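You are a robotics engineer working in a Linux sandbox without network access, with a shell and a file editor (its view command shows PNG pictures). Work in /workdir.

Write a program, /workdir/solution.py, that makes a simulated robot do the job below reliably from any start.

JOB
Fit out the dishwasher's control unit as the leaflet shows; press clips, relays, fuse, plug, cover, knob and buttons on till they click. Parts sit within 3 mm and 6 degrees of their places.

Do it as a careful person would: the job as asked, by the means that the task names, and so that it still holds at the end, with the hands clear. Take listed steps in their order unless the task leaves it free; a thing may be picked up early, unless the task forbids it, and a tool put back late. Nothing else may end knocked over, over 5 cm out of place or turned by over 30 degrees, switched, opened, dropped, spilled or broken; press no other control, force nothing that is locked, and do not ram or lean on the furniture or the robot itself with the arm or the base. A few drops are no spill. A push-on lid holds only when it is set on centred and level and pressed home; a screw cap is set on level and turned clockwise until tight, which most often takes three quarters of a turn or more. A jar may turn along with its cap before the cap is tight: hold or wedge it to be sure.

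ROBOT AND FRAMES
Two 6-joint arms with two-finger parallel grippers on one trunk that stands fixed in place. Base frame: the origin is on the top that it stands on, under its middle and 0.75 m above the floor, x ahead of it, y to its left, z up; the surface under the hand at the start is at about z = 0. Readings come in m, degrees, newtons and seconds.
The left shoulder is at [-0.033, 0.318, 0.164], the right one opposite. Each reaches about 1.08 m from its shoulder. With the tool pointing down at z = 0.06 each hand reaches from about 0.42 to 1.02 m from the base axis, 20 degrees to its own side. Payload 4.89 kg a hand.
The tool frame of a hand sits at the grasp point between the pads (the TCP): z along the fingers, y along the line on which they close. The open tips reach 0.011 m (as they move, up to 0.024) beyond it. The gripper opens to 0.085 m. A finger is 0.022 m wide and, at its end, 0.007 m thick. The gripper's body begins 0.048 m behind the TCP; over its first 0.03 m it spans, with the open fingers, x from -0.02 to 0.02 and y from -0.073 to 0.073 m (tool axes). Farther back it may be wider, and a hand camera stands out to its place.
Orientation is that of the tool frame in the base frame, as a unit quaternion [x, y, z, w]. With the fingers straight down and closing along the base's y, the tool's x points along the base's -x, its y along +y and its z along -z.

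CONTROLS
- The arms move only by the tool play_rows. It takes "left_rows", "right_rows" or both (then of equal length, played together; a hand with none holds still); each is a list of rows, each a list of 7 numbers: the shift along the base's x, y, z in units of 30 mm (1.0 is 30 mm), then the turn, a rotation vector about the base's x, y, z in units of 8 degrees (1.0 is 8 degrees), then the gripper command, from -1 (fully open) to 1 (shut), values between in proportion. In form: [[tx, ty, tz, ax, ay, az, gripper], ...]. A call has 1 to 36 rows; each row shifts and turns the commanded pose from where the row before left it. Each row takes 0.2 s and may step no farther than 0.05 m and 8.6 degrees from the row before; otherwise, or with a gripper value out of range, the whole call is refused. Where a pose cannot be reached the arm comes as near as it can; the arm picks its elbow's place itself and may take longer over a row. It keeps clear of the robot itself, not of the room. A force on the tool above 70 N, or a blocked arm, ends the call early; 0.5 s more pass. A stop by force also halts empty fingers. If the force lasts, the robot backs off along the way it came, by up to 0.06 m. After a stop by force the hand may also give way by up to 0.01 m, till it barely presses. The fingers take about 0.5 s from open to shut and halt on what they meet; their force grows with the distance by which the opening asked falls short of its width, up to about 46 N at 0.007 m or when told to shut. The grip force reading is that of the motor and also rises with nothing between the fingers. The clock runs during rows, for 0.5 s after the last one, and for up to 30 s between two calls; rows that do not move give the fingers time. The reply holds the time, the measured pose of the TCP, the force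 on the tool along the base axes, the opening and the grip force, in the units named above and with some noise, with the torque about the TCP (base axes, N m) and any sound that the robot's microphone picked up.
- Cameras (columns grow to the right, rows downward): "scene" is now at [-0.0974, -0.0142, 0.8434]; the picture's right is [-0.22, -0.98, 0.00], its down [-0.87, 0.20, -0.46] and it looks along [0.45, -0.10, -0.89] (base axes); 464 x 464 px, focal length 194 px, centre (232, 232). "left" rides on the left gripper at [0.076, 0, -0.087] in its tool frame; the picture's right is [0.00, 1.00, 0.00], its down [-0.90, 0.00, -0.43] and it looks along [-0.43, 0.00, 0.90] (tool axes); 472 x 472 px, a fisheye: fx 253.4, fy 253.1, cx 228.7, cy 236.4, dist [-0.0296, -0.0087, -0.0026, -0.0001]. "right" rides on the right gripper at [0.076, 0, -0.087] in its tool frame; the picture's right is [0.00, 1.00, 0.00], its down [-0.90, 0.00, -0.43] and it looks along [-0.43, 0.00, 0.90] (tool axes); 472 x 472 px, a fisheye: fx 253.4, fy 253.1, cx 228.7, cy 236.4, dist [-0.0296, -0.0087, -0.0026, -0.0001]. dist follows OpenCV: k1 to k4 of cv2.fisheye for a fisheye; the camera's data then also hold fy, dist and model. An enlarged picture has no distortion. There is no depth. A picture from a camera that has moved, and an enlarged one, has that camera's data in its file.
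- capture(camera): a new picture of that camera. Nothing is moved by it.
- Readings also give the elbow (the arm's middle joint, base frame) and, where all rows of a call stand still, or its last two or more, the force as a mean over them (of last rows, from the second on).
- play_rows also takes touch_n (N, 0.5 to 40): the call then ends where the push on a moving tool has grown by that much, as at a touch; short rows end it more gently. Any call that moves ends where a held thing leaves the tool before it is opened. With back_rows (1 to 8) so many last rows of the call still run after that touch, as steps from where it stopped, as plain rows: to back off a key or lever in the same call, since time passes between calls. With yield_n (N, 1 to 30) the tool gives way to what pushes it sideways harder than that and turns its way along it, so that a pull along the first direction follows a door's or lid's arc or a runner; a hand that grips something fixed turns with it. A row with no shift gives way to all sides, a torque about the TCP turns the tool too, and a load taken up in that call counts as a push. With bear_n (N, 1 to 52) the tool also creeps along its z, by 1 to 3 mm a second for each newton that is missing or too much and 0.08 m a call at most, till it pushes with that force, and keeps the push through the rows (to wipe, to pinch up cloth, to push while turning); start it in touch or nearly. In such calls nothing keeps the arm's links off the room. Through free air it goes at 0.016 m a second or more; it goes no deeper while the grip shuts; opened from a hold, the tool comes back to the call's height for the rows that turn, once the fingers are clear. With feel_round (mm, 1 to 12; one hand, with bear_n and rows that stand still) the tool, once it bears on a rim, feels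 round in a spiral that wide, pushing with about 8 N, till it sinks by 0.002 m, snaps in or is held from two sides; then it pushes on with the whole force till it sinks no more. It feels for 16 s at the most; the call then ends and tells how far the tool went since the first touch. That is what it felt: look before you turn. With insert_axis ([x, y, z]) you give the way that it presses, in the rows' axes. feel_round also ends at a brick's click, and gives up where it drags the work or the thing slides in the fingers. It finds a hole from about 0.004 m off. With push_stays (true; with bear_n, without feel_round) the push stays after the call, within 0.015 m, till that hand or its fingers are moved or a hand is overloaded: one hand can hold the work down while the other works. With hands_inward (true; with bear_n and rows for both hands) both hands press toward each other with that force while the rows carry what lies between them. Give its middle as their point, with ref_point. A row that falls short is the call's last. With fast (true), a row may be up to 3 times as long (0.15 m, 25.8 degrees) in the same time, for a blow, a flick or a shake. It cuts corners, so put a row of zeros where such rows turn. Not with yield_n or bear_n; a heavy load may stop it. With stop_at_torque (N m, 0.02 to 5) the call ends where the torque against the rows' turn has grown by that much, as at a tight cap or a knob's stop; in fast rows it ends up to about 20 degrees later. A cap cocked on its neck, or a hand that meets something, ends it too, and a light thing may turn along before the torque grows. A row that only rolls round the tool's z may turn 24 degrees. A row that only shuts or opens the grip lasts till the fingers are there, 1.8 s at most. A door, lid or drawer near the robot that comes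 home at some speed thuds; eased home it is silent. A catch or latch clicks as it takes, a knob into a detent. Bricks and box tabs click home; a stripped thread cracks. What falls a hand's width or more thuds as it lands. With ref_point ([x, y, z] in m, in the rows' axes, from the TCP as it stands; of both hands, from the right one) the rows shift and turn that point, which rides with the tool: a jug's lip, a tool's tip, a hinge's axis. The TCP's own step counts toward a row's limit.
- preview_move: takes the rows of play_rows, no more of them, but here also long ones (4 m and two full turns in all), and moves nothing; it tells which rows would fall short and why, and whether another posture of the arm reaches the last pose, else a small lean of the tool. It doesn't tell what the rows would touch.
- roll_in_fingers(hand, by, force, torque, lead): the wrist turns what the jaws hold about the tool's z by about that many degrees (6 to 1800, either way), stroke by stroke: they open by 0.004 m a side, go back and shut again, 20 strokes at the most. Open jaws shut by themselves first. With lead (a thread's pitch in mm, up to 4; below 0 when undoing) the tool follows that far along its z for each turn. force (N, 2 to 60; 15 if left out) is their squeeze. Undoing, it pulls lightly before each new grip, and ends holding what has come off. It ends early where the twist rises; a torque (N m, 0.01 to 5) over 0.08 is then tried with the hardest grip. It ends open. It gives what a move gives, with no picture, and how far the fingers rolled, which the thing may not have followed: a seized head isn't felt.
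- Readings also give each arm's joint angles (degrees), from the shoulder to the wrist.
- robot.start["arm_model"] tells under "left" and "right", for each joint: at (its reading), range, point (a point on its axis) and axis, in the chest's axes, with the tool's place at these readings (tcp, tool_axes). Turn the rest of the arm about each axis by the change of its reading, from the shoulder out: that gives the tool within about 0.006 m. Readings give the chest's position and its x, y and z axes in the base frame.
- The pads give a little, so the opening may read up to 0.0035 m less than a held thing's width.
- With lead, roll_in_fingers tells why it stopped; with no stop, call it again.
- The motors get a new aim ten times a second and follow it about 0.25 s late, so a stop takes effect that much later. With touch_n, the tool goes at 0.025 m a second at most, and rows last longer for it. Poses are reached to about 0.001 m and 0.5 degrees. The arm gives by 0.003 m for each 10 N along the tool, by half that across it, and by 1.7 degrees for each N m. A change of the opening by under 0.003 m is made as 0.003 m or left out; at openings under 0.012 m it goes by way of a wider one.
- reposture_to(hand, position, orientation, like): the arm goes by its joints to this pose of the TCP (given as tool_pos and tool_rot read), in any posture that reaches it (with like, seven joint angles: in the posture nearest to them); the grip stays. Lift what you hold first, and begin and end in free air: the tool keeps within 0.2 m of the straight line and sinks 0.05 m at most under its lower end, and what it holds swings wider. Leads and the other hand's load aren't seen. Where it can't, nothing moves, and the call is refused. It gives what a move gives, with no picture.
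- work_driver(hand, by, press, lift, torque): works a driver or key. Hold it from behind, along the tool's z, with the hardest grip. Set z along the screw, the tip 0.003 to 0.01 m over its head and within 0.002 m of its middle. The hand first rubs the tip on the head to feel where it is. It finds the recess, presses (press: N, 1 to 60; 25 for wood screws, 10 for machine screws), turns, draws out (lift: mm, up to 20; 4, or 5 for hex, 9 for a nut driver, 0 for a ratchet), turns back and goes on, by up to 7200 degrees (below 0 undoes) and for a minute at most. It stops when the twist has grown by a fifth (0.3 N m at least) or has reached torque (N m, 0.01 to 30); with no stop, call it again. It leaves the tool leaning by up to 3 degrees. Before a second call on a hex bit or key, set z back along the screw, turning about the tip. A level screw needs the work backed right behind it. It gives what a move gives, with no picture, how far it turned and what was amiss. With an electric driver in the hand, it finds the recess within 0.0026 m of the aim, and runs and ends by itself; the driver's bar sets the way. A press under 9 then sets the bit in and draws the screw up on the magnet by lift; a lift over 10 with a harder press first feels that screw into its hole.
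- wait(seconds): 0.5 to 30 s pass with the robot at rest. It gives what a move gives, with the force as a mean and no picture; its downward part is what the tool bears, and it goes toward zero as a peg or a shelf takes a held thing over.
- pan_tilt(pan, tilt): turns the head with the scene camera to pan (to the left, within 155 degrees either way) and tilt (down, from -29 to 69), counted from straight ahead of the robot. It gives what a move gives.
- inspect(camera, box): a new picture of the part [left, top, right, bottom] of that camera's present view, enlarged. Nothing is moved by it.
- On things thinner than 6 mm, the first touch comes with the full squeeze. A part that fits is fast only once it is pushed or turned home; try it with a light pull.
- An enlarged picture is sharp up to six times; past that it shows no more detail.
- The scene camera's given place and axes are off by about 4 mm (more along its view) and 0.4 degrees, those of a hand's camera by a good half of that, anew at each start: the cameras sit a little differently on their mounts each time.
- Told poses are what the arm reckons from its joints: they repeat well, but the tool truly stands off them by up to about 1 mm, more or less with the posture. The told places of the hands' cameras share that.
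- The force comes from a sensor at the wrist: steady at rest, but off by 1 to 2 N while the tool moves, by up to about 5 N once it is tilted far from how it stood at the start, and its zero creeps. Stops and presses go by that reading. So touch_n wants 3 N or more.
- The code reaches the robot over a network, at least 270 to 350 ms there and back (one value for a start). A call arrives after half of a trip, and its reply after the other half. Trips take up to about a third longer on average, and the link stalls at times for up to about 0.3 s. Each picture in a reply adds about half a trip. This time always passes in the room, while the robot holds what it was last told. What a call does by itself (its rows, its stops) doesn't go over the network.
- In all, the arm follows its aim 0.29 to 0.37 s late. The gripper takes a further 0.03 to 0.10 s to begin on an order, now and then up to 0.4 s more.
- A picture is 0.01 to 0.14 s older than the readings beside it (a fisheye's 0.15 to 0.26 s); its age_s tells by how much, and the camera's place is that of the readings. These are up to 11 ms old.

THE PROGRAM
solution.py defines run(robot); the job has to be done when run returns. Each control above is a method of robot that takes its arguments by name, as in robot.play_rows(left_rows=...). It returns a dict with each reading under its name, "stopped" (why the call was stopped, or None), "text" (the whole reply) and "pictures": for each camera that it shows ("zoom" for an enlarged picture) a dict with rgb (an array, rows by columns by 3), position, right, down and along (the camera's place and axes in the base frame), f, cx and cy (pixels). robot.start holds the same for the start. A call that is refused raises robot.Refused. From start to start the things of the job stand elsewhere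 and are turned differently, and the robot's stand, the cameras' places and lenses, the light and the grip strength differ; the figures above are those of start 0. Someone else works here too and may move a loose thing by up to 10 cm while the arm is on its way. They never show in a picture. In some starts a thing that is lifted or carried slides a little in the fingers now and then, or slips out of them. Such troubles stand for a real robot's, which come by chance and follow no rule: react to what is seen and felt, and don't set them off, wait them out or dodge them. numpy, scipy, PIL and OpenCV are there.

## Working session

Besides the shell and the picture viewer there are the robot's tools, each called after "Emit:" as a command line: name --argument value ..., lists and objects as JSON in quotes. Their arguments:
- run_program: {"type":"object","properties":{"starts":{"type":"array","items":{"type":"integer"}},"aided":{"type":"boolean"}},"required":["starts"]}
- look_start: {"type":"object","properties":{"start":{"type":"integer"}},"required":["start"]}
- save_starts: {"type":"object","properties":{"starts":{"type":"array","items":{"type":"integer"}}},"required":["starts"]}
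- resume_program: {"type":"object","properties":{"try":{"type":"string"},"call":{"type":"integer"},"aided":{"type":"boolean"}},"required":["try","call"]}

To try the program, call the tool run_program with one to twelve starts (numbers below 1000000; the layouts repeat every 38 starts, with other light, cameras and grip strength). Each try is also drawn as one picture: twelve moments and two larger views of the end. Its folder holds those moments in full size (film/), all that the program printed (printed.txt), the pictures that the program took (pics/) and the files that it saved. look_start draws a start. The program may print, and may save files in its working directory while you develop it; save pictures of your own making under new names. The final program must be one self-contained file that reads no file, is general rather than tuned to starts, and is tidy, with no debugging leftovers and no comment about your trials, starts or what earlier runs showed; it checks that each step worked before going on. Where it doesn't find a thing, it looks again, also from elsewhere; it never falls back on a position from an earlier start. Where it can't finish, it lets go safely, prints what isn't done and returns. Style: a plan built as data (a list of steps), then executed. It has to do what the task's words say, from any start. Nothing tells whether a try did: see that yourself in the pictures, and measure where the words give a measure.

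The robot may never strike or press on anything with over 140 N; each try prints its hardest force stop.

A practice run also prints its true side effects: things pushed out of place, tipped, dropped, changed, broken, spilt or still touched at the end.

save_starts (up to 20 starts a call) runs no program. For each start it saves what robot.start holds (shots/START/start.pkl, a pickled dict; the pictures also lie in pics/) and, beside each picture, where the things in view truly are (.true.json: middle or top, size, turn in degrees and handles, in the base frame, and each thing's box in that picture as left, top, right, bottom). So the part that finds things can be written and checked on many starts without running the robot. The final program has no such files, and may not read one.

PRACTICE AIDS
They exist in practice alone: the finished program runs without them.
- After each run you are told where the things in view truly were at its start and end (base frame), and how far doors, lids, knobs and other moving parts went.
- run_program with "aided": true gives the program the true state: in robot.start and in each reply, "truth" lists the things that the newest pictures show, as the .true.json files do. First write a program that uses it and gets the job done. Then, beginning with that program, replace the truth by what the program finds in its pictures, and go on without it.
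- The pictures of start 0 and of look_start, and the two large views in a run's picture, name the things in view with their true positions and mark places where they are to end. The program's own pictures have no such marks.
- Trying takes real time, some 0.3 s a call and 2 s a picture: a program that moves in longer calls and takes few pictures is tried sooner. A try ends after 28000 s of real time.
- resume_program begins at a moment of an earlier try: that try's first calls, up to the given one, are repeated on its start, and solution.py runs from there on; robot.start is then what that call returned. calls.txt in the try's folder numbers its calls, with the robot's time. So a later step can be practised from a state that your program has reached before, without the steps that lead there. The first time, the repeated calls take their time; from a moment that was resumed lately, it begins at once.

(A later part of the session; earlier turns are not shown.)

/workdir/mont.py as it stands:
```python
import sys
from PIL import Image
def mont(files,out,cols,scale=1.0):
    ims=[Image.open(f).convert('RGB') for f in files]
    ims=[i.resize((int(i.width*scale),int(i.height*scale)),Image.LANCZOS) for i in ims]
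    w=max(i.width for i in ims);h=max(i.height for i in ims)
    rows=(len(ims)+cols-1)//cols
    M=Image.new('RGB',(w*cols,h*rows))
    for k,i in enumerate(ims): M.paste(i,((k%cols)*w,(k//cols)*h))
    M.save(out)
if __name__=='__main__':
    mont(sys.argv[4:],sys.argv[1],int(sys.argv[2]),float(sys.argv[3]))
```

View /workdir/v/a.png

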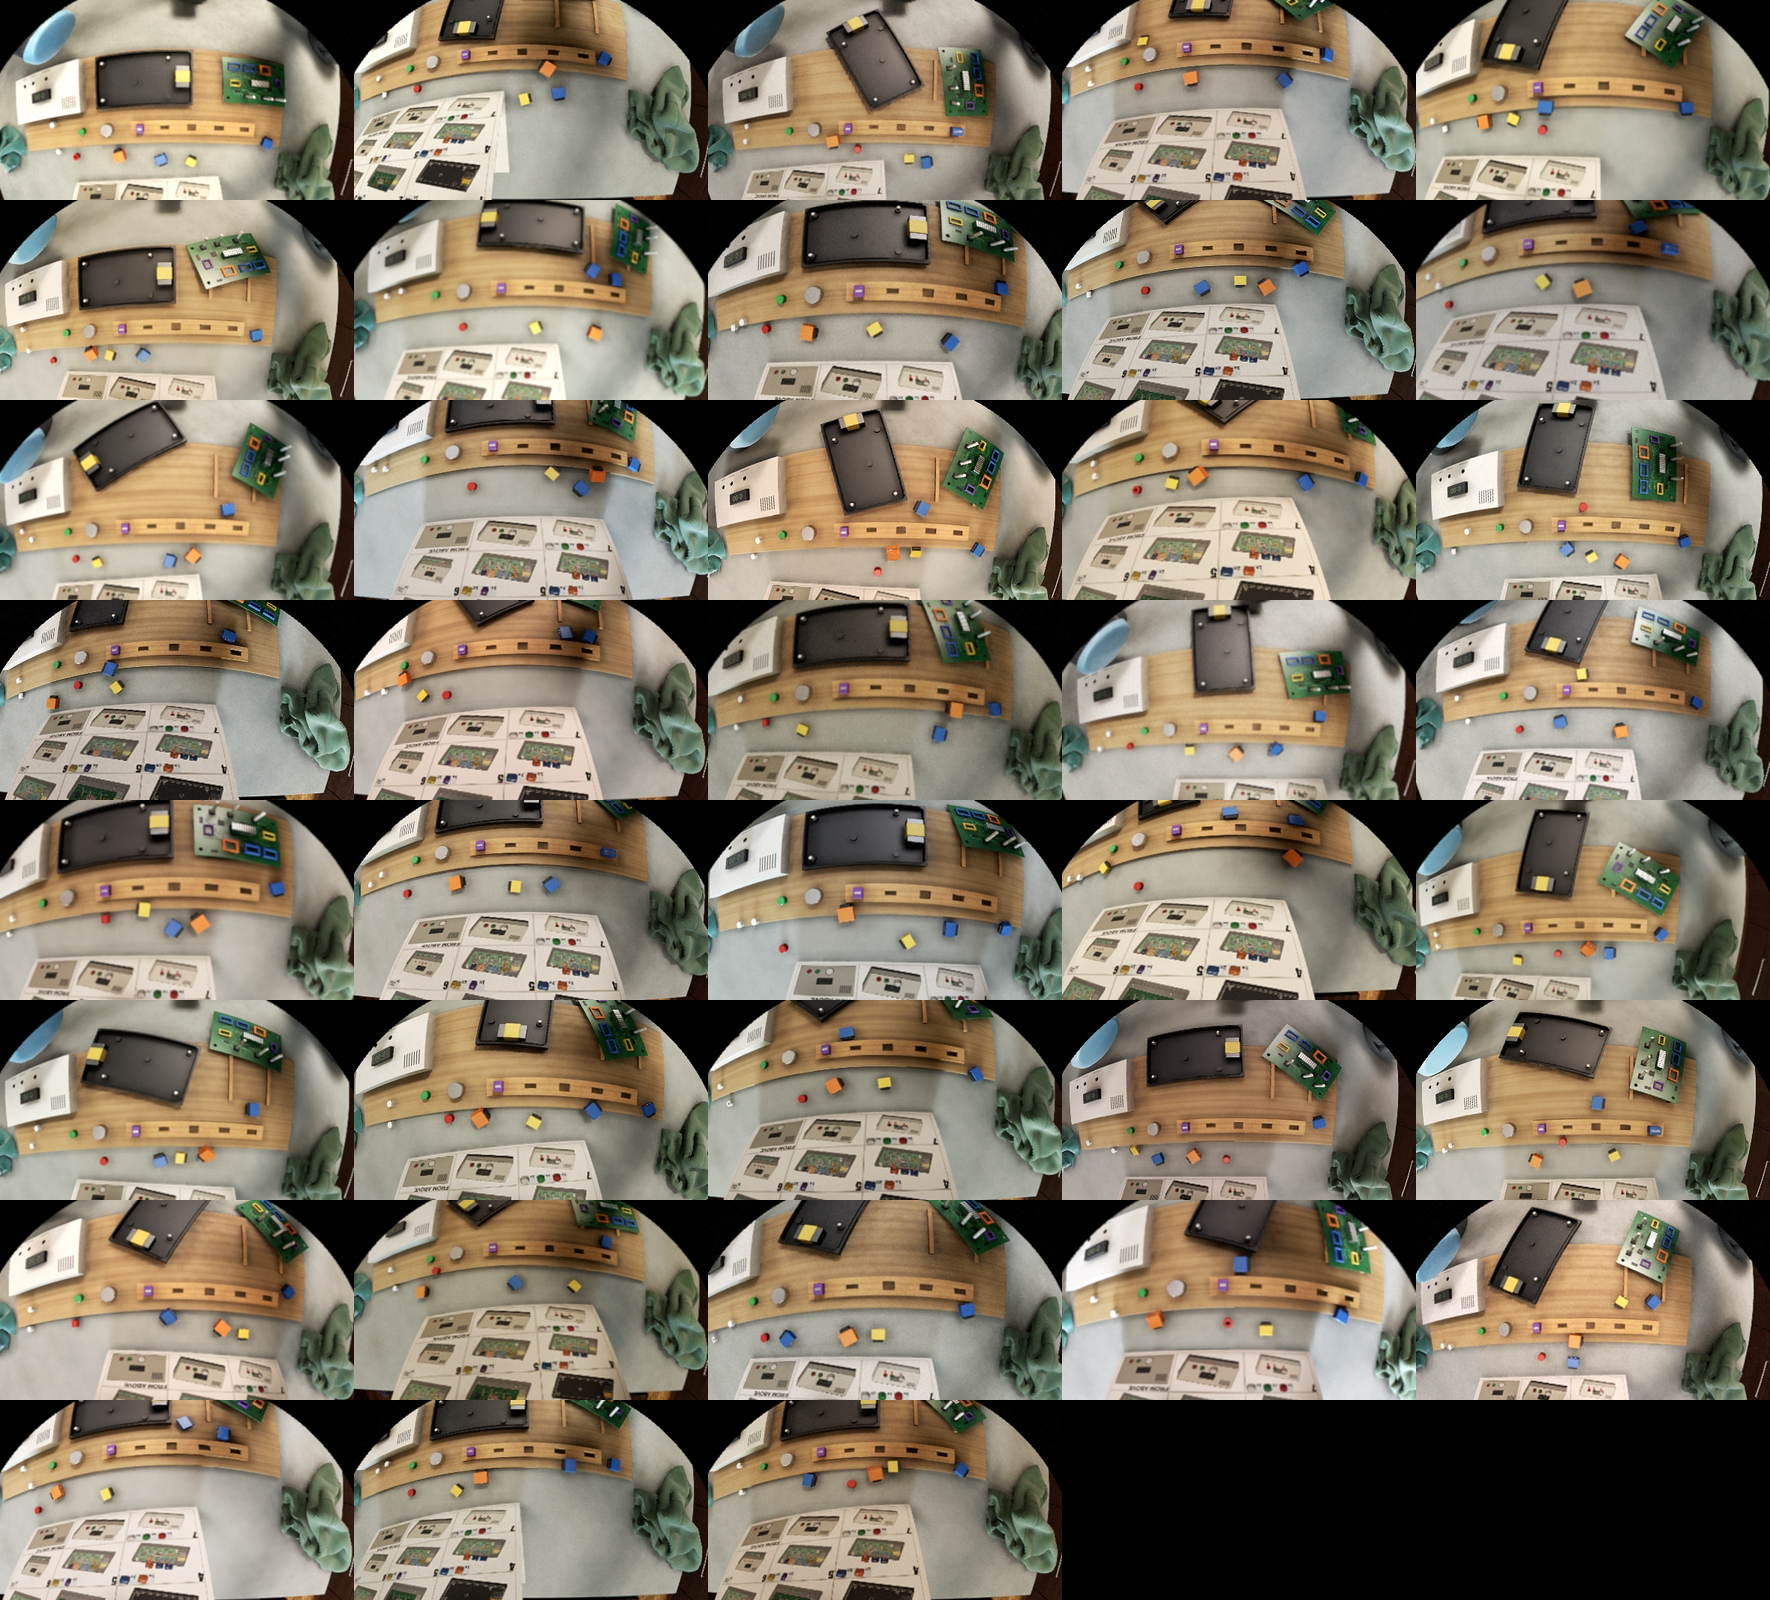

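```bash
cd /workdir; mkdir -p dev; cat > dev/basic.py <<'E'
import numpy as np, time, os, sys
from scipy.spatial.transform import Rotation as Rot
np.set_printoptions(suppress=True,linewidth=200)
DOWN=np.array([[-1,0,0],[0,1,0],[0,0,-1.]])
def Rz(d): return Rot.from_euler('z',d,degrees=True).as_matrix()
def Ry(d): return Rot.from_euler('y',d,degrees=True).as_matrix()
def Rx(d): return Rot.from_euler('x',d,degrees=True).as_matrix()
class B:
    def __init__(s,robot): s.r=robot; s.last=robot.start; s.g={'left':-1,'right':-1}
    def pose(s,h): return np.array(s.last[h+'_tool_pos']),Rot.from_quat(s.last[h+'_tool_rot']).as_matrix()
    def go(s,h,p,R,step=0.04,quiet=False,still=2,**kw):
        p0,R0=s.pose(h); d=np.array(p)-p0; w=Rot.from_matrix(R@R0.T).as_rotvec(degrees=True)
        n=int(max(1,np.ceil(np.linalg.norm(d)/step),np.ceil(np.linalg.norm(w)/8)))
        s.last=s.r.play_rows(**{h+'_rows':[[*(d/n/0.03),*(w/n/8),s.g[h]]]*n+[[0]*6+[s.g[h]]]*still},**kw)
        p1,R1=s.pose(h)
        if not quiet: print('go',h,np.round(p,4),'err',np.round((p1-p)*1000,1),np.round(Rot.from_matrix(R1@R.T).as_rotvec(degrees=True),2),s.last['stopped'],s.last[h+'_joint angles'],s.last[h+'_force'],s.last['clock'])
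    def grip(s,h,g,n=4):
        s.g[h]=g
        s.last=s.r.play_rows(**{h+'_rows':[[0]*6+[g]]*n})
def proj(c,P):
    d=np.array(P)-c['position']; x,y,z=d@c['right'],d@c['down'],d@c['along']
    r=np.hypot(x,y); th=np.arctan2(r,z); k=c['dist']; td=th*(1+k[0]*th**2+k[1]*th**4+k[2]*th**6+k[3]*th**8)
    return np.array([c['cx']+c['f']*td*x/r,c['cy']+c['fy']*td*y/r])
E
cat > solution.py <<'E'
import sys; sys.path.insert(0,'/workdir/dev')
from basic import *
def run(robot):
    b=B(robot)
    b.go('right',[0.40,-0.62,0.36],DOWN)
    def prev(h,p,R):
        p0,R0=b.pose(h); d=np.array(p)-p0; w=Rot.from_matrix(R@R0.T).as_rotvec(degrees=True)
        r=robot.preview_move(**{h+'_rows':[[*(d/0.03),*(w/8),-1]]})
        print('PREV',h,p,{k:v for k,v in r.items() if k!='pictures'})
    b.go('left',[0.35,0.0,0.2],DOWN)
    for p in [(0.268,-0.375,0.07),(0.268,-0.375,0.2),(0.34,-0.375,0.25),(0.45,-0.45,0.02),(0.5,-0.45,0.15),(0.36,-0.45,0.02),(0.10,-0.1,0.05),(0.13,-0.2,0.05),(0.16,0.17,0.04),(0.16,0.25,0.04),(0.22,0.22,0.04),(0.2,0.22,0.15),(0.42,0.29,0.02)]:
        prev('left',p,DOWN)
    # gripper map and touches on bare table
    b.go('left',[0.50,0.20,0.08],DOWN)
    for g in [-1,-0.8,-0.5,-0.2,0,0.2,0.4,0.5,0.6,0.7,0.8,0.9,1]:
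        b.grip('left',g); print('g',g,b.last['left_finger_gap'],b.last['left_finger_force'],b.last['clock'])
    def touch(R,g,z0,xy=(0.52,0.18)):
        b.go('left',[*xy,z0+0.02],R,quiet=True); b.grip('left',g)
        b.go('left',[*xy,z0],R,quiet=True)
        b.go('left',[*xy,z0-0.03],R,step=0.001,touch_n=4,quiet=True,still=0)
        p,_=b.pose('left'); f=b.last['left_force']; st=b.last['stopped']
        b.last=robot.wait(seconds=0.6)
        print('TOUCH g',g,'gap',b.last['left_finger_gap'],'p',p,'f',f,'->',b.last['left_tool_pos'],b.last['left_force'],b.last['left_ft_torque'],st,b.last['clock'])
        b.go('left',[*xy,z0+0.02],R,quiet=True)
    for g in [1,0.6,0.3,0,-0.5,-1]:
        touch(DOWN,g,0.032)
    print(b.last['text'])
    for t in [10,20,30,45,55]:
        print('tilt',t); touch(Ry(-t)@DOWN,0.6,0.036)
    b.go('left',[0.5,0.2,0.1],DOWN)
    b.go('left',[0.4,0.45,0.3],DOWN)
    b.go('right',[0.4,-0.2,0.25],DOWN)
    for p in [(0.268,-0.375,0.07),(0.268,-0.375,0.2),(0.268,-0.33,0.07),(0.34,-0.375,0.25),(0.45,-0.45,0.02),(0.35,-0.38,0.02),(0.10,-0.1,0.05),(0.13,-0.2,0.05),(0.16,0.17,0.04),(0.16,0.25,0.04),(0.22,0.22,0.04),(0.2,0.22,0.15),(0.42,0.29,0.02),(0.48,0.29,0.15)]:
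        prev('right',p,DOWN)
E
```

```text
(no output)
```

Emit:
run_program --starts '[0]'

```text
start 0: the program ran to its end; ended at 178 s after 112 calls; force stops 0; side effects: none; picture: runs/005_start0/film.png
truly, at the start (base frame, m): control housing middle [0.268, -0.12, 0.028], turned -90.0 degrees; circuit card middle [0.263, 0.145, 0.044], turned 93.0 degrees; white clip middle [0.356, -0.372, 0.016], turned 59.0 degrees; white clip middle [0.434, -0.37, 0.007], turned -37.0 degrees; blue relay middle [0.413, 0.189, 0.018], turned 73.0 degrees; blue relay middle [0.469, -0.082, 0.009], turned -68.0 degrees; orange relay middle [0.452, -0.188, 0.011], turned 105.0 degrees; fuse middle [0.471, -0.008, 0.007], turned 65.0 degrees; coding plug middle [0.385, -0.128, 0.023], turned -90.0 degrees; control cover middle [0.268, -0.375, 0.036], turned -90.0 degrees; program knob middle [0.385, -0.21, 0.019], turned -90.0 degrees; green button middle [0.385, -0.28, 0.017], turned -90.0 degrees; red button middle [0.452, -0.312, 0.008], turned -47.0 degrees; teal napkin middle [0.42, -0.605, 0.019], its own corners [[0.491, -0.613, 0.002], [0.465, -0.687, 0.001], [0.424, -0.636, 0.049], [0.442, -0.522, 0.001]], 26% lying open; control unit leaflet middle [0.62, -0.128, 0.133], turned -88.0 degrees; control unit parts board middle [0.31, -0.13, 0.009], turned -90.0 degrees
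truly, at the end (base frame, m): control housing middle [0.268, -0.12, 0.028], turned -90.0 degrees; circuit card middle [0.263, 0.145, 0.044], turned 93.0 degrees; white clip middle [0.356, -0.372, 0.016], turned 59.0 degrees; white clip middle [0.434, -0.37, 0.007], turned -37.0 degrees; blue relay middle [0.414, 0.189, 0.018], turned 73.0 degrees; blue relay middle [0.469, -0.082, 0.009], turned -68.0 degrees; orange relay middle [0.452, -0.188, 0.011], turned 105.0 degrees; fuse middle [0.471, -0.008, 0.007], turned 65.0 degrees; coding plug middle [0.385, -0.128, 0.023], turned -90.0 degrees; control cover middle [0.268, -0.375, 0.036], turned -90.0 degrees; program knob middle [0.385, -0.21, 0.019], turned -90.0 degrees; green button middle [0.385, -0.28, 0.017], turned -90.0 degrees; red button middle [0.452, -0.312, 0.008], turned -47.0 degrees; control unit parts board middle [0.31, -0.13, 0.009], turned -90.0 degrees; control unit leaflet middle [0.62, -0.128, 0.133], turned -88.0 degrees; green shorts middle [0.502, 0.379, 0.031], its own corners (two of the hem, then the upper outer ends) [[0.542, 0.425, 0.001], [0.436, 0.406, 0.001], [0.424, 0.394, 0.034], [0.499, 0.484, 0.002]], the middle of its top edge [0.422, 0.344, 0.057], 22% lying open
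-0.45, 0.02) {'stopped': None, 'text': 'every row is in reach', 'every row is in reach': ''}
PREV right (0.35, -0.38, 0.02) {'stopped': None, 'text': 'every row is in reach', 'every row is in reach': ''}
PREV right (0.1, -0.1, 0.05) {'stopped': None, 'text': 'every row is in reach', 'every row is in reach': ''}
PREV right (0.13, -0.2, 0.05) {'stopped': None, 'text': 'every row is in reach', 'every row is in reach': ''}
PREV right (0.16, 0.17, 0.04) {'stopped': None, 'text': 'right hand would fall short: row 1 (row 1: the arm would meet the other arm; short by 0.014 m and 0.0 degrees; no clear posture reaches the last pose from here; it does with the tool turned by [0.0, 15.0, 0.0] degrees about the base axes)', 'right hand would fall short': 'row 1 (row 1: the arm would meet the other arm; short by 0.014 m and 0.0 degrees; no clear posture reaches the last pose from here; it does with the tool turned by [0.0, 15.0, 0.0] degrees about the base axes)'}
PREV right (0.16, 0.25, 0.04) {'stopped': None, 'text': 'right hand would fall short: row 1 (row 1: the arm would meet the other arm; short by 0.092 m and 0.0 degrees; no clear posture reaches the last pose from here)', 'right hand would fall short': 'row 1 (row 1: the arm would meet the other arm; short by 0.092 m and 0.0 degrees; no clear posture reaches the last pose from here)'}
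PREV right (0.22, 0.22, 0.04) {'stopped': None, 'text': 'right hand would fall short: row 1 (row 1: the arm would meet the other arm; short by 0.019 m and 0.0 degrees; no clear posture reaches the last pose from here; it does with the tool turned by [11.0, 11.0, 0.0] degrees about the base axes)', 'right hand would fall short': 'row 1 (row 1: the arm would meet the other arm; short by 0.019 m and 0.0 degrees; no clear posture reaches the last pose from here; it does with the tool turned by [11.0, 11.0, 0.0] degrees about the base axes)'}
PREV right (0.2, 0.22, 0.15) {'stopped': None, 'text': 'right hand would fall short: row 1 (row 1: the arm would meet the other arm; short by 0.028 m and 0.0 degrees; no clear posture reaches the last pose from here)', 'right hand would fall short': 'row 1 (row 1: the arm would meet the other arm; short by 0.028 m and 0.0 degrees; no clear posture reaches the last pose from here)'}
PREV right (0.42, 0.29, 0.02) {'stopped': None, 'text': 'every row is in reach', 'every row is in reach': ''}
PREV right (0.48, 0.29, 0.15) {'stopped': None, 'text': 'every row is in reach', 'every row is in reach': ''}
```

```bash
cd /workdir; cat $(ls -d runs/* | tail -1)/printed.txt | cut -c1-500
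```

```text
go right [ 0.4  -0.62  0.36] err [ 0.  -0.3  0.1] [0. 0. 0.] None [-50.4, -16.3, 0.0, 101.9, 85.5, 90.0, -50.4] [-0.1, 0.1, -0.1] 2.0
go left [0.35 0.   0.2 ] err [-0.2 -0.1  0.5] [0. 0. 0.] None [40.2, 3.9, 0.0, 107.9, 111.8, 90.0, 40.2] [0.6, -0.4, 0.1] 4.4
PREV left (0.268, -0.375, 0.07) {'stopped': None, 'text': 'left hand would fall short: row 1 (row 1: the arm would meet the other arm; short by 0.153 m and 0.0 degrees; no clear posture reaches the last pose from here)', 'left hand would fall short': 'row 1 (row 1: the arm would meet the other arm; short by 0.153 m and 0.0 degrees; no clear posture reaches the last pose from here)'}
PREV left (0.268, -0.375, 0.2) {'stopped': None, 'text': 'left hand would fall short: row 1 (row 1: the arm would meet the other arm; short by 0.082 m and 0.0 degrees; another posture of the arm reaches the last pose)', 'left hand would fall short': 'row 1 (row 1: the arm would meet the other arm; short by 0.082 m and 0.0 degrees; another posture of the arm reaches the last pose)'}
PREV left (0.34, -0.375, 0.25) {'stopped': None, 'text': 'every row is in reach', 'every row is in reach': ''}
PREV left (0.45, -0.45, 0.02) {'stopped': None, 'text': 'left hand would fall short: row 1 (row 1: joint 3 at its end (1 is at the shoulder); short by 0.037 m and 0.0 degrees; no clear posture reaches the last pose from here; it does with the tool turned by [-30.0, 0.0, 0.0] degrees about the base axes)', 'left hand would fall short': 'row 1 (row 1: joint 3 at its end (1 is at the shoulder); short by 0.037 m and 0.0 degrees; no clear posture reaches the last pose from here; it does with the tool
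PREV left (0.5, -0.45, 0.15) {'stopped': None, 'text': 'left hand would fall short: row 1 (row 1: joint 3 at its end (1 is at the shoulder); short by 0.083 m and 0.0 degrees; no clear posture reaches the last pose from here)', 'left hand would fall short': 'row 1 (row 1: joint 3 at its end (1 is at the shoulder); short by 0.083 m and 0.0 degrees; no clear posture reaches the last pose from here)'}
PREV left (0.36, -0.45, 0.02) {'stopped': None, 'text': 'every row is in reach', 'every row is in reach': ''}
PREV left (0.1, -0.1, 0.05) {'stopped': None, 'text': 'every row is in reach', 'every row is in reach': ''}
PREV left (0.13, -0.2, 0.05) {'stopped': None, 'text': 'left hand would fall short: row 1 (row 1: the arm would meet the other arm; short by 0.033 m and 0.0 degrees; no clear posture reaches the last pose from here; it does with the tool turned by [-15.0, 0.0, 0.0] degrees about the base axes)', 'left hand would fall short': 'row 1 (row 1: the arm would meet the other arm; short by 0.033 m and 0.0 degrees; no clear posture reaches the last pose from here; it does with the tool turned by [-15.0, 
PREV left (0.16, 0.17, 0.04) {'stopped': None, 'text': 'every row is in reach', 'every row is in reach': ''}
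PREV left (0.16, 0.25, 0.04) {'stopped': None, 'text': "left hand would fall short: row 1 (row 1: the arm would meet the robot's body; short by 0.03 m and 0.0 degrees; no clear posture reaches the last pose from here; it does with the tool turned by [11.0, 11.0, 0.0] degrees about the base axes)", 'left hand would fall short': "row 1 (row 1: the arm would meet the robot's body; short by 0.03 m and 0.0 degrees; no clear posture reaches the last pose from here; it does with the tool turned by [11.
PREV left (0.22, 0.22, 0.04) {'stopped': None, 'text': 'every row is in reach', 'every row is in reach': ''}
PREV left (0.2, 0.22, 0.15) {'stopped': None, 'text': 'every row is in reach', 'every row is in reach': ''}
PREV left (0.42, 0.29, 0.02) {'stopped': None, 'text': 'every row is in reach', 'every row is in reach': ''}
go left [0.5  0.2  0.08] err [ 0.4  0.3 -0.4] [0.   0.11 0.  ] None [10.7, 10.8, 0.0, 120.6, 131.4, 90.0, 10.7] [-0.3, -0.5, 0.6] 11.2
g -1 0.0852 0.1 13.0
g -0.8 0.0764 0.0 15.0
g -0.5 0.0644 0.0 17.0
g -0.2 0.0512 0.1 19.0
g 0 0.0424 0.0 21.0
g 0.2 0.0344 0.0 22.9
g 0.4 0.0252 0.0 24.9
g 0.5 0.0212 0.1 26.9
g 0.6 0.0172 0.0 28.9
g 0.7 0.0124 0.0 30.7
g 0.8 0.0088 0.1 32.4
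g 0.9 0.0036 0.1 34.6
g 1 0.0 36.8 36.4
TOUCH g 1 gap 0.0 p [0.5207 0.1798 0.0236] f [0.9, 0.4, 0.3] -> [0.5206, 0.1798, 0.0236] [0.9, 0.3, -0.1] [-0.03, 0.13, 0.01] stopped in row 10 (left hand): the force on the tool changed by as much as was asked; the commanded pose now lies on the row's line, as far along as the tool got 45.7
TOUCH g 0.6 gap 0.0168 p [0.5203 0.1799 0.024 ] f [-0.7, 0.3, 1.3] -> [0.5203, 0.1799, 0.024] [-0.9, -0.2, 1.3] [0.01, -0.14, 0.0] stopped in row 10 (left hand): the force on the tool changed by as much as was asked; the commanded pose now lies on the row's line, as far along as the tool got 56.6
TOUCH g 0.3 gap 0.03 p [0.5194 0.1802 0.0234] f [-0.2, -0.4, 0.7] -> [0.5194, 0.1802, 0.0235] [0.0, -0.3, 0.3] [0.05, 0.02, 0.01] stopped in row 12 (left hand): the force on the tool changed by as much as was asked; the commanded pose now lies on the row's line, as far along as the tool got 67.9
TOUCH g 0 gap 0.0428 p [0.5203 0.1803 0.0217] f [-0.7, 0.2, 0.9] -> [0.5203, 0.1803, 0.0217] [-0.8, 0.2, 0.7] [-0.02, -0.09, 0.01] stopped in row 12 (left hand): the force on the tool changed by as much as was asked; the commanded pose now lies on the row's line, as far along as the tool got 79.3
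TOUCH g -0.5 gap 0.064 p [0.5204 0.1799 0.0176] f [-0.1, 0.3, 1.8] -> [0.5203, 0.1799, 0.0177] [-0.1, 0.3, 1.3] [-0.03, -0.02, 0.01] stopped in row 18 (left hand): the force on the tool changed by as much as was asked; the commanded pose now lies on the row's line, as far along as the tool got 91.9
TOUCH g -1 gap 0.0852 p [0.5207 0.1796 0.0106] f [0.6, 1.0, 1.7] -> [0.5207, 0.1796, 0.0106] [0.3, 1.0, 1.6] [-0.11, 0.06, 0.01] stopped in row 24 (left hand): the force on the tool changed by as much as was asked; the commanded pose now lies on the row's line, as far along as the tool got 105.7
clock: 107.4
left_tool_pos: [0.5192, 0.1801, 0.0524]
left_tool_rot: [0.0, 1.0, 0.0, 0.0]
left_force: [0.2, 0.3, 0.2]
left_mean force: [0.08, 0.34, 0.1]
left_ft_torque: [-0.04, 0.02, -0.01]
left_finger_gap: 0.0848
left_finger_force: 0.0
left_joint angles: [12.6, 16.8, 0.0, 118.1, 134.9, 90.0, 12.6]
left_elbow: [0.1779, 0.3859, 0.5707]
right_tool_pos: [0.3999, -0.62, 0.3601]
right_tool_rot: [0.0, 1.0, 0.0, 0.0]
right_force: [-0.2, -0.3, -0.1]
right_mean force: [-0.19, -0.07, 0.04]
right_ft_torque: [0.03, -0.03, -0.01]
right_finger_gap: 0.0852
right_finger_force: 0.0
right_joint angles: [-50.3, -16.4, 0.0, 101.9, 85.5, 90.0, -50.3]
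right_elbow: [-0.011, -0.3229, 0.5719]
left joints allow a turn about the tool's z of: [180.0, -160.0]
chest position: [0.0001, 0.0001, 0.164]
chest axes: [[1.0, 0.0, 0.0], [0.0, 1.0, 0.0], [0.0, 0.0, 1.0]]
head pan, tilt: [-12.8, 62.6]
tilt 10
TOUCH g 0.6 gap 0.0172 p [0.5194 0.1795 0.0255] f [0.7, -0.8, 2.1] -> [0.5193, 0.1795, 0.0255] [0.6, -1.2, 1.6] [0.19, 0.09, 0.03] stopped in row 14 (left hand): the force on the tool changed by as much as was asked; the commanded pose now lies on the row's line, as far along as the tool got 118.0
tilt 20
TOUCH g 0.6 gap 0.0172 p [0.5204 0.1803 0.0262] f [0.9, 0.3, 2.0] -> [0.5204, 0.1803, 0.0262] [0.9, -0.2, 1.8] [0.02, 0.19, 0.02] stopped in row 12 (left hand): the force on the tool changed by as much as was asked; the commanded pose now lies on the row's line, as far along as the tool got 129.4
tilt 30
TOUCH g 0.6 gap 0.0172 p [0.5197 0.1794 0.0261] f [1.6, -0.5, 2.2] -> [0.5197, 0.1794, 0.0262] [1.4, -0.4, 2.2] [0.05, 0.29, 0.03] stopped in row 13 (left hand): the force on the tool changed by as much as was asked; the commanded pose now lies on the row's line, as far along as the tool got 141.0
tilt 45
TOUCH g 0.6 gap 0.0172 p [0.5199 0.1801 0.0246] f [2.4, -0.2, 2.8] -> [0.5199, 0.1801, 0.0246] [1.8, -0.2, 2.1] [0.01, 0.39, 0.01] stopped in row 15 (left hand): the force on the tool changed by as much as was asked; the commanded pose now lies on the row's line, as far along as the tool got 152.9
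tilt 55
TOUCH g 0.6 gap 0.0172 p [0.5168 0.1806 0.0401] f [2.1, -0.7, 1.7] -> [0.5166, 0.1806, 0.0407] [1.5, -0.4, 1.7] [0.02, 0.34, 0.03] stopped in row 1 (left hand): the force on the tool changed by as much as was asked; the commanded pose now lies on the row's line, as far along as the tool got 162.0
go left [0.5 0.2 0.1] err [ 0.3 -0.1  0. ] [-0.11 -0.11  0.23] None [10.7, 8.8, 0.0, 119.4, 128.3, 89.9, 10.9] [0.0, 0.0, -0.5] 166.3
go left [0.4  0.45 0.3 ] err [ 0.3  0.1 -0.2] [-0.11 -0.11 -0.46] None [-28.3, -24.8, 0.0, 116.0, 91.3, 89.9, -28.6] [-0.1, 0.4, 0.7] 169.5
go right [ 0.4  -0.2   0.25] err [-0.3  0.7  0.3] [0. 0. 0.] None [13.7, -13.7, 0.0, 116.1, 102.4, 90.0, 13.7] [-0.3, -0.5, -0.3] 173.1
PREV right (0.268, -0.375, 0.07) {'stopped': None, 'text': "right hand would fall short: row 1 (row 1: the arm would meet the robot's body; short by 0.01 m and 0.0 degrees; no clear posture reaches the last pose from here; it does with the tool turned by [-15.0, 0.0, 0.0] degrees about the base axes)", 'right hand would fall short': "row 1 (row 1: the arm would meet the robot's body; short by 0.01 m and 0.0 degrees; no clear posture reaches the last pose from here; it does with the tool turned b
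PREV right (0.268, -0.375, 0.2) {'stopped': None, 'text': 'every row is in reach', 'every row is in reach': ''}
PREV right (0.268, -0.33, 0.07) {'stopped': None, 'text': 'every row is in reach', 'every row is in reach': ''}
PREV right (0.34, -0.375, 0.25) {'stopped': None, 'text': 'every row is in reach', 'every row is in reach': ''}
PREV right (0.45, -0.45, 0.02) {'stopped': None, 'text': 'every row is in reach', 'every row is in reach': ''}
PREV right (0.35, -0.38, 0.02) {'stopped': None, 'text': 'every row is in reach', 'every row is in reach': ''}
PREV right (0.1, -0.1, 0.05) {'stopped': None, 'text': 'every row is in reach', 'every row is in reach': ''}
PREV right (0.13, -0.2, 0.05) {'stopped': None, 'text': 'every row is in reach', 'every row is in reach': ''}
PREV right (0.16, 0.17, 0.04) {'stopped': None, 'text': 'right hand would fall short: row 1 (row 1: the arm would meet the other arm; short by 0.014 m and 0.0 degrees; no clear posture reaches the last pose from here; it does with the tool turned by [0.0, 15.0, 0.0] degrees about the base axes)', 'right hand would fall short': 'row 1 (row 1: the arm would meet the other arm; short by 0.014 m and 0.0 degrees; no clear posture reaches the last pose from here; it does with the tool turned by [0.0, 
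PREV right (0.16, 0.25, 0.04) {'stopped': None, 'text': 'right hand would fall short: row 1 (row 1: the arm would meet the other arm; short by 0.092 m and 0.0 degrees; no clear posture reaches the last pose from here)', 'right hand would fall short': 'row 1 (row 1: the arm would meet the other arm; short by 0.092 m and 0.0 degrees; no clear posture reaches the last pose from here)'}
PREV right (0.22, 0.22, 0.04) {'stopped': None, 'text': 'right hand would fall short: row 1 (row 1: the arm would meet the other arm; short by 0.019 m and 0.0 degrees; no clear posture reaches the last pose from here; it does with the tool turned by [11.0, 11.0, 0.0] degrees about the base axes)', 'right hand would fall short': 'row 1 (row 1: the arm would meet the other arm; short by 0.019 m and 0.0 degrees; no clear posture reaches the last pose from here; it does with the tool turned by [11.0
PREV right (0.2, 0.22, 0.15) {'stopped': None, 'text': 'right hand would fall short: row 1 (row 1: the arm would meet the other arm; short by 0.028 m and 0.0 degrees; no clear posture reaches the last pose from here)', 'right hand would fall short': 'row 1 (row 1: the arm would meet the other arm; short by 0.028 m and 0.0 degrees; no clear posture reaches the last pose from here)'}
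PREV right (0.42, 0.29, 0.02) {'stopped': None, 'text': 'every row is in reach', 'every row is in reach': ''}
PREV right (0.48, 0.29, 0.15) {'stopped': None, 'text': 'every row is in reach', 'every row is in reach': ''}
```

```bash
cd /workdir
cat > solution.py <<'E'
import sys; sys.path.insert(0,'/workdir/dev')
from basic import *
def run(robot):
    b=B(robot)
    b.go('right',[0.40,-0.62,0.36],DOWN)
    def look(h,P,yaw,tilt,dist,sizes,off=(0,0,0)):
        R=Rz(yaw)@Ry(tilt)@DOWN
        along=R@np.array([-0.43,0,0.9])
        cam=np.array(P)+off-along*dist
        p=cam-R@np.array([0.076,0,-0.087])
        b.go(h,p,R,still=3)
        r=robot.capture(camera=h); c=r['pictures'][h]
        for Q,sz in sizes:
            u=proj(c,np.array(P)+Q)
            box=[int(max(0,u[0]-sz)),int(max(0,u[1]-sz)),int(min(472,u[0]+sz)),int(min(472,u[1]+sz))]
            r=robot.inspect(camera=h,box=box)
    Z=np.zeros(3)
    C=[0.263,0.145,0.02]
    for yaw,tilt,dist in [(0,25,0.22),(0,0,0.24),(80,0,0.24),(80,25,0.22),(130,10,0.24),(-80,0,0.24),(-80,25,0.22),(-140,10,0.24)]:
        look('left',C,yaw,tilt,dist,[(Z,100),((0,0.04,0),62),((0,-0.04,0),62)])
    b.go('left',[0.3,0.0,0.25],Rz(-80)@DOWN)
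    H=[0.268,-0.12,0.02]
    for yaw,tilt,dist in [(-80,0,0.27),(0,25,0.26),(0,-10,0.27),(80,0,0.27)]:
        look('left',H,yaw,tilt,dist,[(Z,110),((0,0.055,0),66),((0,-0.055,0),66)])
    look('left',[0.385,0.0,0.017],0,20,0.26,[(Z,130),((0,0.07,0),66),((0,-0.07,0),66)])
    b.go('left',[0.4,0.25,0.3],DOWN)
    K=[0.268,-0.375,0.05]
    for yaw,tilt,dist in [(0,25,0.27),(80,0,0.27),(80,25,0.27),(-80,0,0.27),(-80,25,0.27)]:
        look('right',K,yaw,tilt,dist,[(Z,110),((0,0.03,0),66)])
    # the hands seen from the side
    b.go('right',[0.35,-0.3,0.3],DOWN)
    b.go('right',[0.35,-0.15,0.25],Rz(90)@Ry(-55)@DOWN)
    b.go('left',[0.35,0.2,0.2],DOWN); b.grip('left',0.5)
    robot.inspect(camera='right',box=[110,60,350,300])
    b.go('left',[0.35,0.2,0.2],Rz(90)@DOWN)
    robot.inspect(camera='right',box=[110,60,350,300])
    robot.capture(camera='right')
E
```

```text
(no output)
```

Emit:
run_program --starts '[0]'

```text
start 0: the program ran to its end; ended at 108 s after 96 calls; force stops 0; side effects: none; picture: runs/006_start0/film.png
truly, at the start (base frame, m): control housing middle [0.268, -0.12, 0.028], turned -90.0 degrees; circuit card middle [0.263, 0.145, 0.044], turned 93.0 degrees; white clip middle [0.356, -0.372, 0.016], turned 59.0 degrees; white clip middle [0.434, -0.37, 0.007], turned -37.0 degrees; blue relay middle [0.413, 0.189, 0.018], turned 73.0 degrees; blue relay middle [0.469, -0.082, 0.009], turned -68.0 degrees; orange relay middle [0.452, -0.188, 0.011], turned 105.0 degrees; fuse middle [0.471, -0.008, 0.007], turned 65.0 degrees; coding plug middle [0.385, -0.128, 0.023], turned -90.0 degrees; control cover middle [0.268, -0.375, 0.036], turned -90.0 degrees; program knob middle [0.385, -0.21, 0.019], turned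 -90.0 degrees; green button middle [0.385, -0.28, 0.017], turned -90.0 degrees; red button middle [0.452, -0.312, 0.008], turned -47.0 degrees; teal napkin middle [0.42, -0.605, 0.019], its own corners [[0.491, -0.613, 0.002], [0.465, -0.687, 0.001], [0.424, -0.636, 0.049], [0.442, -0.522, 0.001]], 26% lying open; control unit leaflet middle [0.62, -0.128, 0.133], turned -88.0 degrees; control unit parts board middle [0.31, -0.13, 0.009], turned -90.0 degrees
truly, at the end (base frame, m): control housing middle [0.268, -0.12, 0.028], turned -90.0 degrees; circuit card middle [0.263, 0.145, 0.044], turned 93.0 degrees; white clip middle [0.356, -0.372, 0.016], turned 59.0 degrees; white clip middle [0.434, -0.37, 0.007], turned -37.0 degrees; blue relay middle [0.413, 0.189, 0.018], turned 73.0 degrees; blue relay middle [0.469, -0.082, 0.009], turned -68.0 degrees; orange relay middle [0.452, -0.188, 0.011], turned 105.0 degrees; fuse middle [0.471, -0.008, 0.007], turned 65.0 degrees; coding plug middle [0.385, -0.128, 0.023], turned -90.0 degrees; control cover middle [0.268, -0.375, 0.036], turned -90.0 degrees; program knob middle [0.385, -0.21, 0.019], turned -90.0 degrees; green button middle [0.385, -0.28, 0.017], turned -90.0 degrees; red button middle [0.452, -0.312, 0.008], turned -47.0 degrees; control unit parts board middle [0.31, -0.13, 0.009], turned -90.0 degrees; green shorts middle [0.502, 0.379, 0.031], its own corners (two of the hem, then the upper outer ends) [[0.542, 0.425, 0.001], [0.436, 0.406, 0.001], [0.424, 0.394, 0.034], [0.499, 0.484, 0.002]], the middle of its top edge [0.422, 0.344, 0.057], 22% lying open; control unit leaflet middle [0.62, -0.128, 0.133], turned -88.0 degrees
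, 126.3, 87.9, 175.6] [0.6, 0.3, 1.2] 31.1
go left [0.2664 0.1478 0.1518] err [ 0.3 -0.5 -0.6] [ -1.46   0.33 -72.98] None [28.1, -24.7, 0.0, 141.5, 126.2, 87.9, 175.4] [0.4, -0.3, 0.9] 34.1
go left [0.3  0.   0.25] err [-32.8 148.3 -98.5] [   4.47  -11.12 -132.03] None [27.4, -24.9, 0.0, 141.4, 125.7, 87.2, 175.3] [0.4, 0.1, 0.6] 37.2
go left [ 0.261  -0.0805  0.176 ] err [  7.2 228.6 -23.4] [   4.47  -11.12 -132.03] None [27.4, -24.8, 0.0, 141.2, 125.5, 87.2, 175.3] [0.0, -0.4, 0.9] 38.4
go left [ 0.2977 -0.12    0.1684] err [ 0.4  0.6 -1. ] [0.07 0.07 0.34] None [45.6, 22.4, 0.0, 88.4, 92.7, 72.4, 43.1] [-1.0, 1.4, -1.3] 45.7
go left [ 0.2014 -0.12    0.1667] err [-0.2 -0.2 -0.2] [0.11 0.24 0.01] None [65.4, 11.7, 0.0, 105.9, 121.6, 99.0, 65.2] [0.5, 0.4, 0.8] 50.1
go left [ 0.261  -0.1595  0.176 ] err [0.6 0.1 0.4] [ 0.41  0.05 -0.23] None [58.3, 18.8, 0.0, 93.3, 111.8, 90.2, 138.1] [-0.1, 1.2, 0.5] 55.8
go left [0.4016 0.     0.1674] err [-0.7 -0.3  0.5] [ 0.23  0.39 -0.04] None [31.8, 16.9, 0.0, 94.9, 94.2, 79.6, 30.2] [-1.0, -0.7, -0.6] 61.5
go left [0.4  0.25 0.3 ] err [0.2 0.4 0.3] [-0.34 -0.11  0.23] None [5.7, -18.8, 0.0, 112.3, 93.7, 89.7, 5.8] [0.2, 0.3, 0.8] 66.4
go right [ 0.2976 -0.375   0.2083] err [ 0.1 -0.5 -0.6] [-0.09 -0.29  0.14] None [-15.5, -21.9, 0.0, 125.2, 79.4, 96.5, -14.2] [-1.2, -0.8, -0.3] 69.5
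go right [ 0.261  -0.4145  0.206 ] err [ 1.1  0.6 -0.4] [-0.46  0.37 -0.14] None [-38.9, -52.6, 0.0, 138.9, 86.3, 90.6, -118.8] [-0.1, 0.2, 0.4] 74.8
go right [ 0.2731 -0.3459  0.2083] err [-0.2 -0.1  0.1] [ 0.23 -0.37  0.19] None [9.4, -32.5, 0.0, 134.2, 93.4, 113.3, -68.9] [-0.2, -1.0, -0.9] 78.6
go right [ 0.261  -0.3355  0.206 ] err [-0.8 -0.1  0.4] [0.16 0.01 0.3 ] None [-15.4, -49.1, 0.0, 138.2, 89.0, 89.9, 64.4] [0.1, -0.1, 0.1] 85.8
go right [ 0.2731 -0.4041  0.2083] err [-0.4  0.2 -0.1] [-0.06 -0.21 -0.08] None [-53.4, -41.1, 0.0, 133.8, 70.2, 78.9, 24.4] [-0.6, 0.4, 0.7] 89.6
go right [ 0.35 -0.3   0.3 ] err [-0.2 -0.1 -0.7] [ 0.11  0.   -0.46] None [-2.9, -29.4, 0.0, 118.4, 89.0, 89.9, -2.4] [0.0, -0.6, -0.1] 94.6
go right [ 0.35 -0.15  0.25] err [ 0.  -0.9  0.5] [ 0.02 -0.07 -0.04] None [-12.9, -28.4, 0.0, 136.0, 89.8, 37.0, -111.9] [-0.8, 0.2, 0.6] 98.5
go left [0.35 0.2  0.2 ] err [-0.3  0.  -0.6] [ 0.    0.11 -0.23] None [15.6, -18.2, 0.0, 126.9, 108.7, 90.0, 15.5] [0.1, 0.2, 0.1] 100.7
go left [0.35 0.2  0.2 ] err [-0.2  0.  -0.8] [0.   0.16 0.  ] None [15.6, -18.1, 0.0, 126.9, 108.6, 90.0, 105.6] [0.7, 0.1, 0.3] 107.3
```

```bash
cd /workdir; R=$(ls -d runs/* | tail -1); cat $R/printed.txt | cut -c1-260; python3 mont.py v/a.png 3 1.2 $(ls $R/pics/*.png | tail -3)
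```

```text
go right [ 0.4  -0.62  0.36] err [ 0.  -0.3  0.1] [0. 0. 0.] None [-50.4, -16.3, 0.0, 101.9, 85.5, 90.0, -50.4] [-0.1, 0.1, -0.1] 2.0
go left [0.2931 0.145  0.1285] err [-0.6  0.5  0.1] [0.05 0.07 0.22] None [21.3, -2.2, 0.0, 123.1, 97.3, 81.2, 19.6] [-0.7, 0.3, -1.4] 5.4
go left [0.2358 0.145  0.149 ] err [ 0.1  0.5 -0.1] [-0.23  0.   -0.23] None [32.9, -21.8, 0.0, 137.2, 115.4, 89.8, 32.7] [-0.4, 0.0, 0.3] 9.7
go left [0.2583 0.1182 0.149 ] err [-0.3 -0.7 -0.3] [ 0.37  0.46 -0.23] None [35.1, -14.7, 0.0, 132.6, 117.4, 90.1, 114.9] [-0.4, 0.7, 0.3] 15.4
go left [0.2682 0.1746 0.1285] err [-0.1  0.1 -0.3] [-0.16 -0.08  0.22] None [2.6, -31.1, 0.0, 147.6, 113.2, 65.1, 82.1] [0.6, 0.2, -0.6] 19.6
go left [0.2658 0.1416 0.1518] err [0.5 0.5 0.8] [-0.18 -0.04  0.11] None [27.7, -24.6, 0.0, 141.2, 126.1, 86.1, 158.1] [-0.2, 0.7, -0.2] 24.5
go left [0.2583 0.1718 0.149 ] err [  6.9 -26.3   2.5] [   5.3   -11.08 -132.95] None [28.5, -24.6, 0.0, 141.4, 126.3, 87.8, 175.4] [0.4, 0.1, 1.0] 28.0
go left [0.2682 0.1154 0.1285] err [-1.5 31.  23.1] [ -12.16   15.3  -132.18] None [28.3, -24.6, 0.0, 141.4, 126.3, 87.9, 175.6] [0.6, 0.3, 1.2] 31.1
go left [0.2664 0.1478 0.1518] err [ 0.3 -0.5 -0.6] [ -1.46   0.33 -72.98] None [28.1, -24.7, 0.0, 141.5, 126.2, 87.9, 175.4] [0.4, -0.3, 0.9] 34.1
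go left [0.3  0.   0.25] err [-32.8 148.3 -98.5] [   4.47  -11.12 -132.03] None [27.4, -24.9, 0.0, 141.4, 125.7, 87.2, 175.3] [0.4, 0.1, 0.6] 37.2
go left [ 0.261  -0.0805  0.176 ] err [  7.2 228.6 -23.4] [   4.47  -11.12 -132.03] None [27.4, -24.8, 0.0, 141.2, 125.5, 87.2, 175.3] [0.0, -0.4, 0.9] 38.4
go left [ 0.2977 -0.12    0.1684] err [ 0.4  0.6 -1. ] [0.07 0.07 0.34] None [45.6, 22.4, 0.0, 88.4, 92.7, 72.4, 43.1] [-1.0, 1.4, -1.3] 45.7
go left [ 0.2014 -0.12    0.1667] err [-0.2 -0.2 -0.2] [0.11 0.24 0.01] None [65.4, 11.7, 0.0, 105.9, 121.6, 99.0, 65.2] [0.5, 0.4, 0.8] 50.1
go left [ 0.261  -0.1595  0.176 ] err [0.6 0.1 0.4] [ 0.41  0.05 -0.23] None [58.3, 18.8, 0.0, 93.3, 111.8, 90.2, 138.1] [-0.1, 1.2, 0.5] 55.8
go left [0.4016 0.     0.1674] err [-0.7 -0.3  0.5] [ 0.23  0.39 -0.04] None [31.8, 16.9, 0.0, 94.9, 94.2, 79.6, 30.2] [-1.0, -0.7, -0.6] 61.5
go left [0.4  0.25 0.3 ] err [0.2 0.4 0.3] [-0.34 -0.11  0.23] None [5.7, -18.8, 0.0, 112.3, 93.7, 89.7, 5.8] [0.2, 0.3, 0.8] 66.4
go right [ 0.2976 -0.375   0.2083] err [ 0.1 -0.5 -0.6] [-0.09 -0.29  0.14] None [-15.5, -21.9, 0.0, 125.2, 79.4, 96.5, -14.2] [-1.2, -0.8, -0.3] 69.5
go right [ 0.261  -0.4145  0.206 ] err [ 1.1  0.6 -0.4] [-0.46  0.37 -0.14] None [-38.9, -52.6, 0.0, 138.9, 86.3, 90.6, -118.8] [-0.1, 0.2, 0.4] 74.8
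go right [ 0.2731 -0.3459  0.2083] err [-0.2 -0.1  0.1] [ 0.23 -0.37  0.19] None [9.4, -32.5, 0.0, 134.2, 93.4, 113.3, -68.9] [-0.2, -1.0, -0.9] 78.6
go right [ 0.261  -0.3355  0.206 ] err [-0.8 -0.1  0.4] [0.16 0.01 0.3 ] None [-15.4, -49.1, 0.0, 138.2, 89.0, 89.9, 64.4] [0.1, -0.1, 0.1] 85.8
go right [ 0.2731 -0.4041  0.2083] err [-0.4  0.2 -0.1] [-0.06 -0.21 -0.08] None [-53.4, -41.1, 0.0, 133.8, 70.2, 78.9, 24.4] [-0.6, 0.4, 0.7] 89.6
go right [ 0.35 -0.3   0.3 ] err [-0.2 -0.1 -0.7] [ 0.11  0.   -0.46] None [-2.9, -29.4, 0.0, 118.4, 89.0, 89.9, -2.4] [0.0, -0.6, -0.1] 94.6
go right [ 0.35 -0.15  0.25] err [ 0.  -0.9  0.5] [ 0.02 -0.07 -0.04] None [-12.9, -28.4, 0.0, 136.0, 89.8, 37.0, -111.9] [-0.8, 0.2, 0.6] 98.5
go left [0.35 0.2  0.2 ] err [-0.3  0.  -0.6] [ 0.    0.11 -0.23] None [15.6, -18.2, 0.0, 126.9, 108.7, 90.0, 15.5] [0.1, 0.2, 0.1] 100.7
go left [0.35 0.2  0.2 ] err [-0.2  0.  -0.8] [0.   0.16 0.  ] None [15.6, -18.1, 0.0, 126.9, 108.6, 90.0, 105.6] [0.7, 0.1, 0.3] 107.3
```

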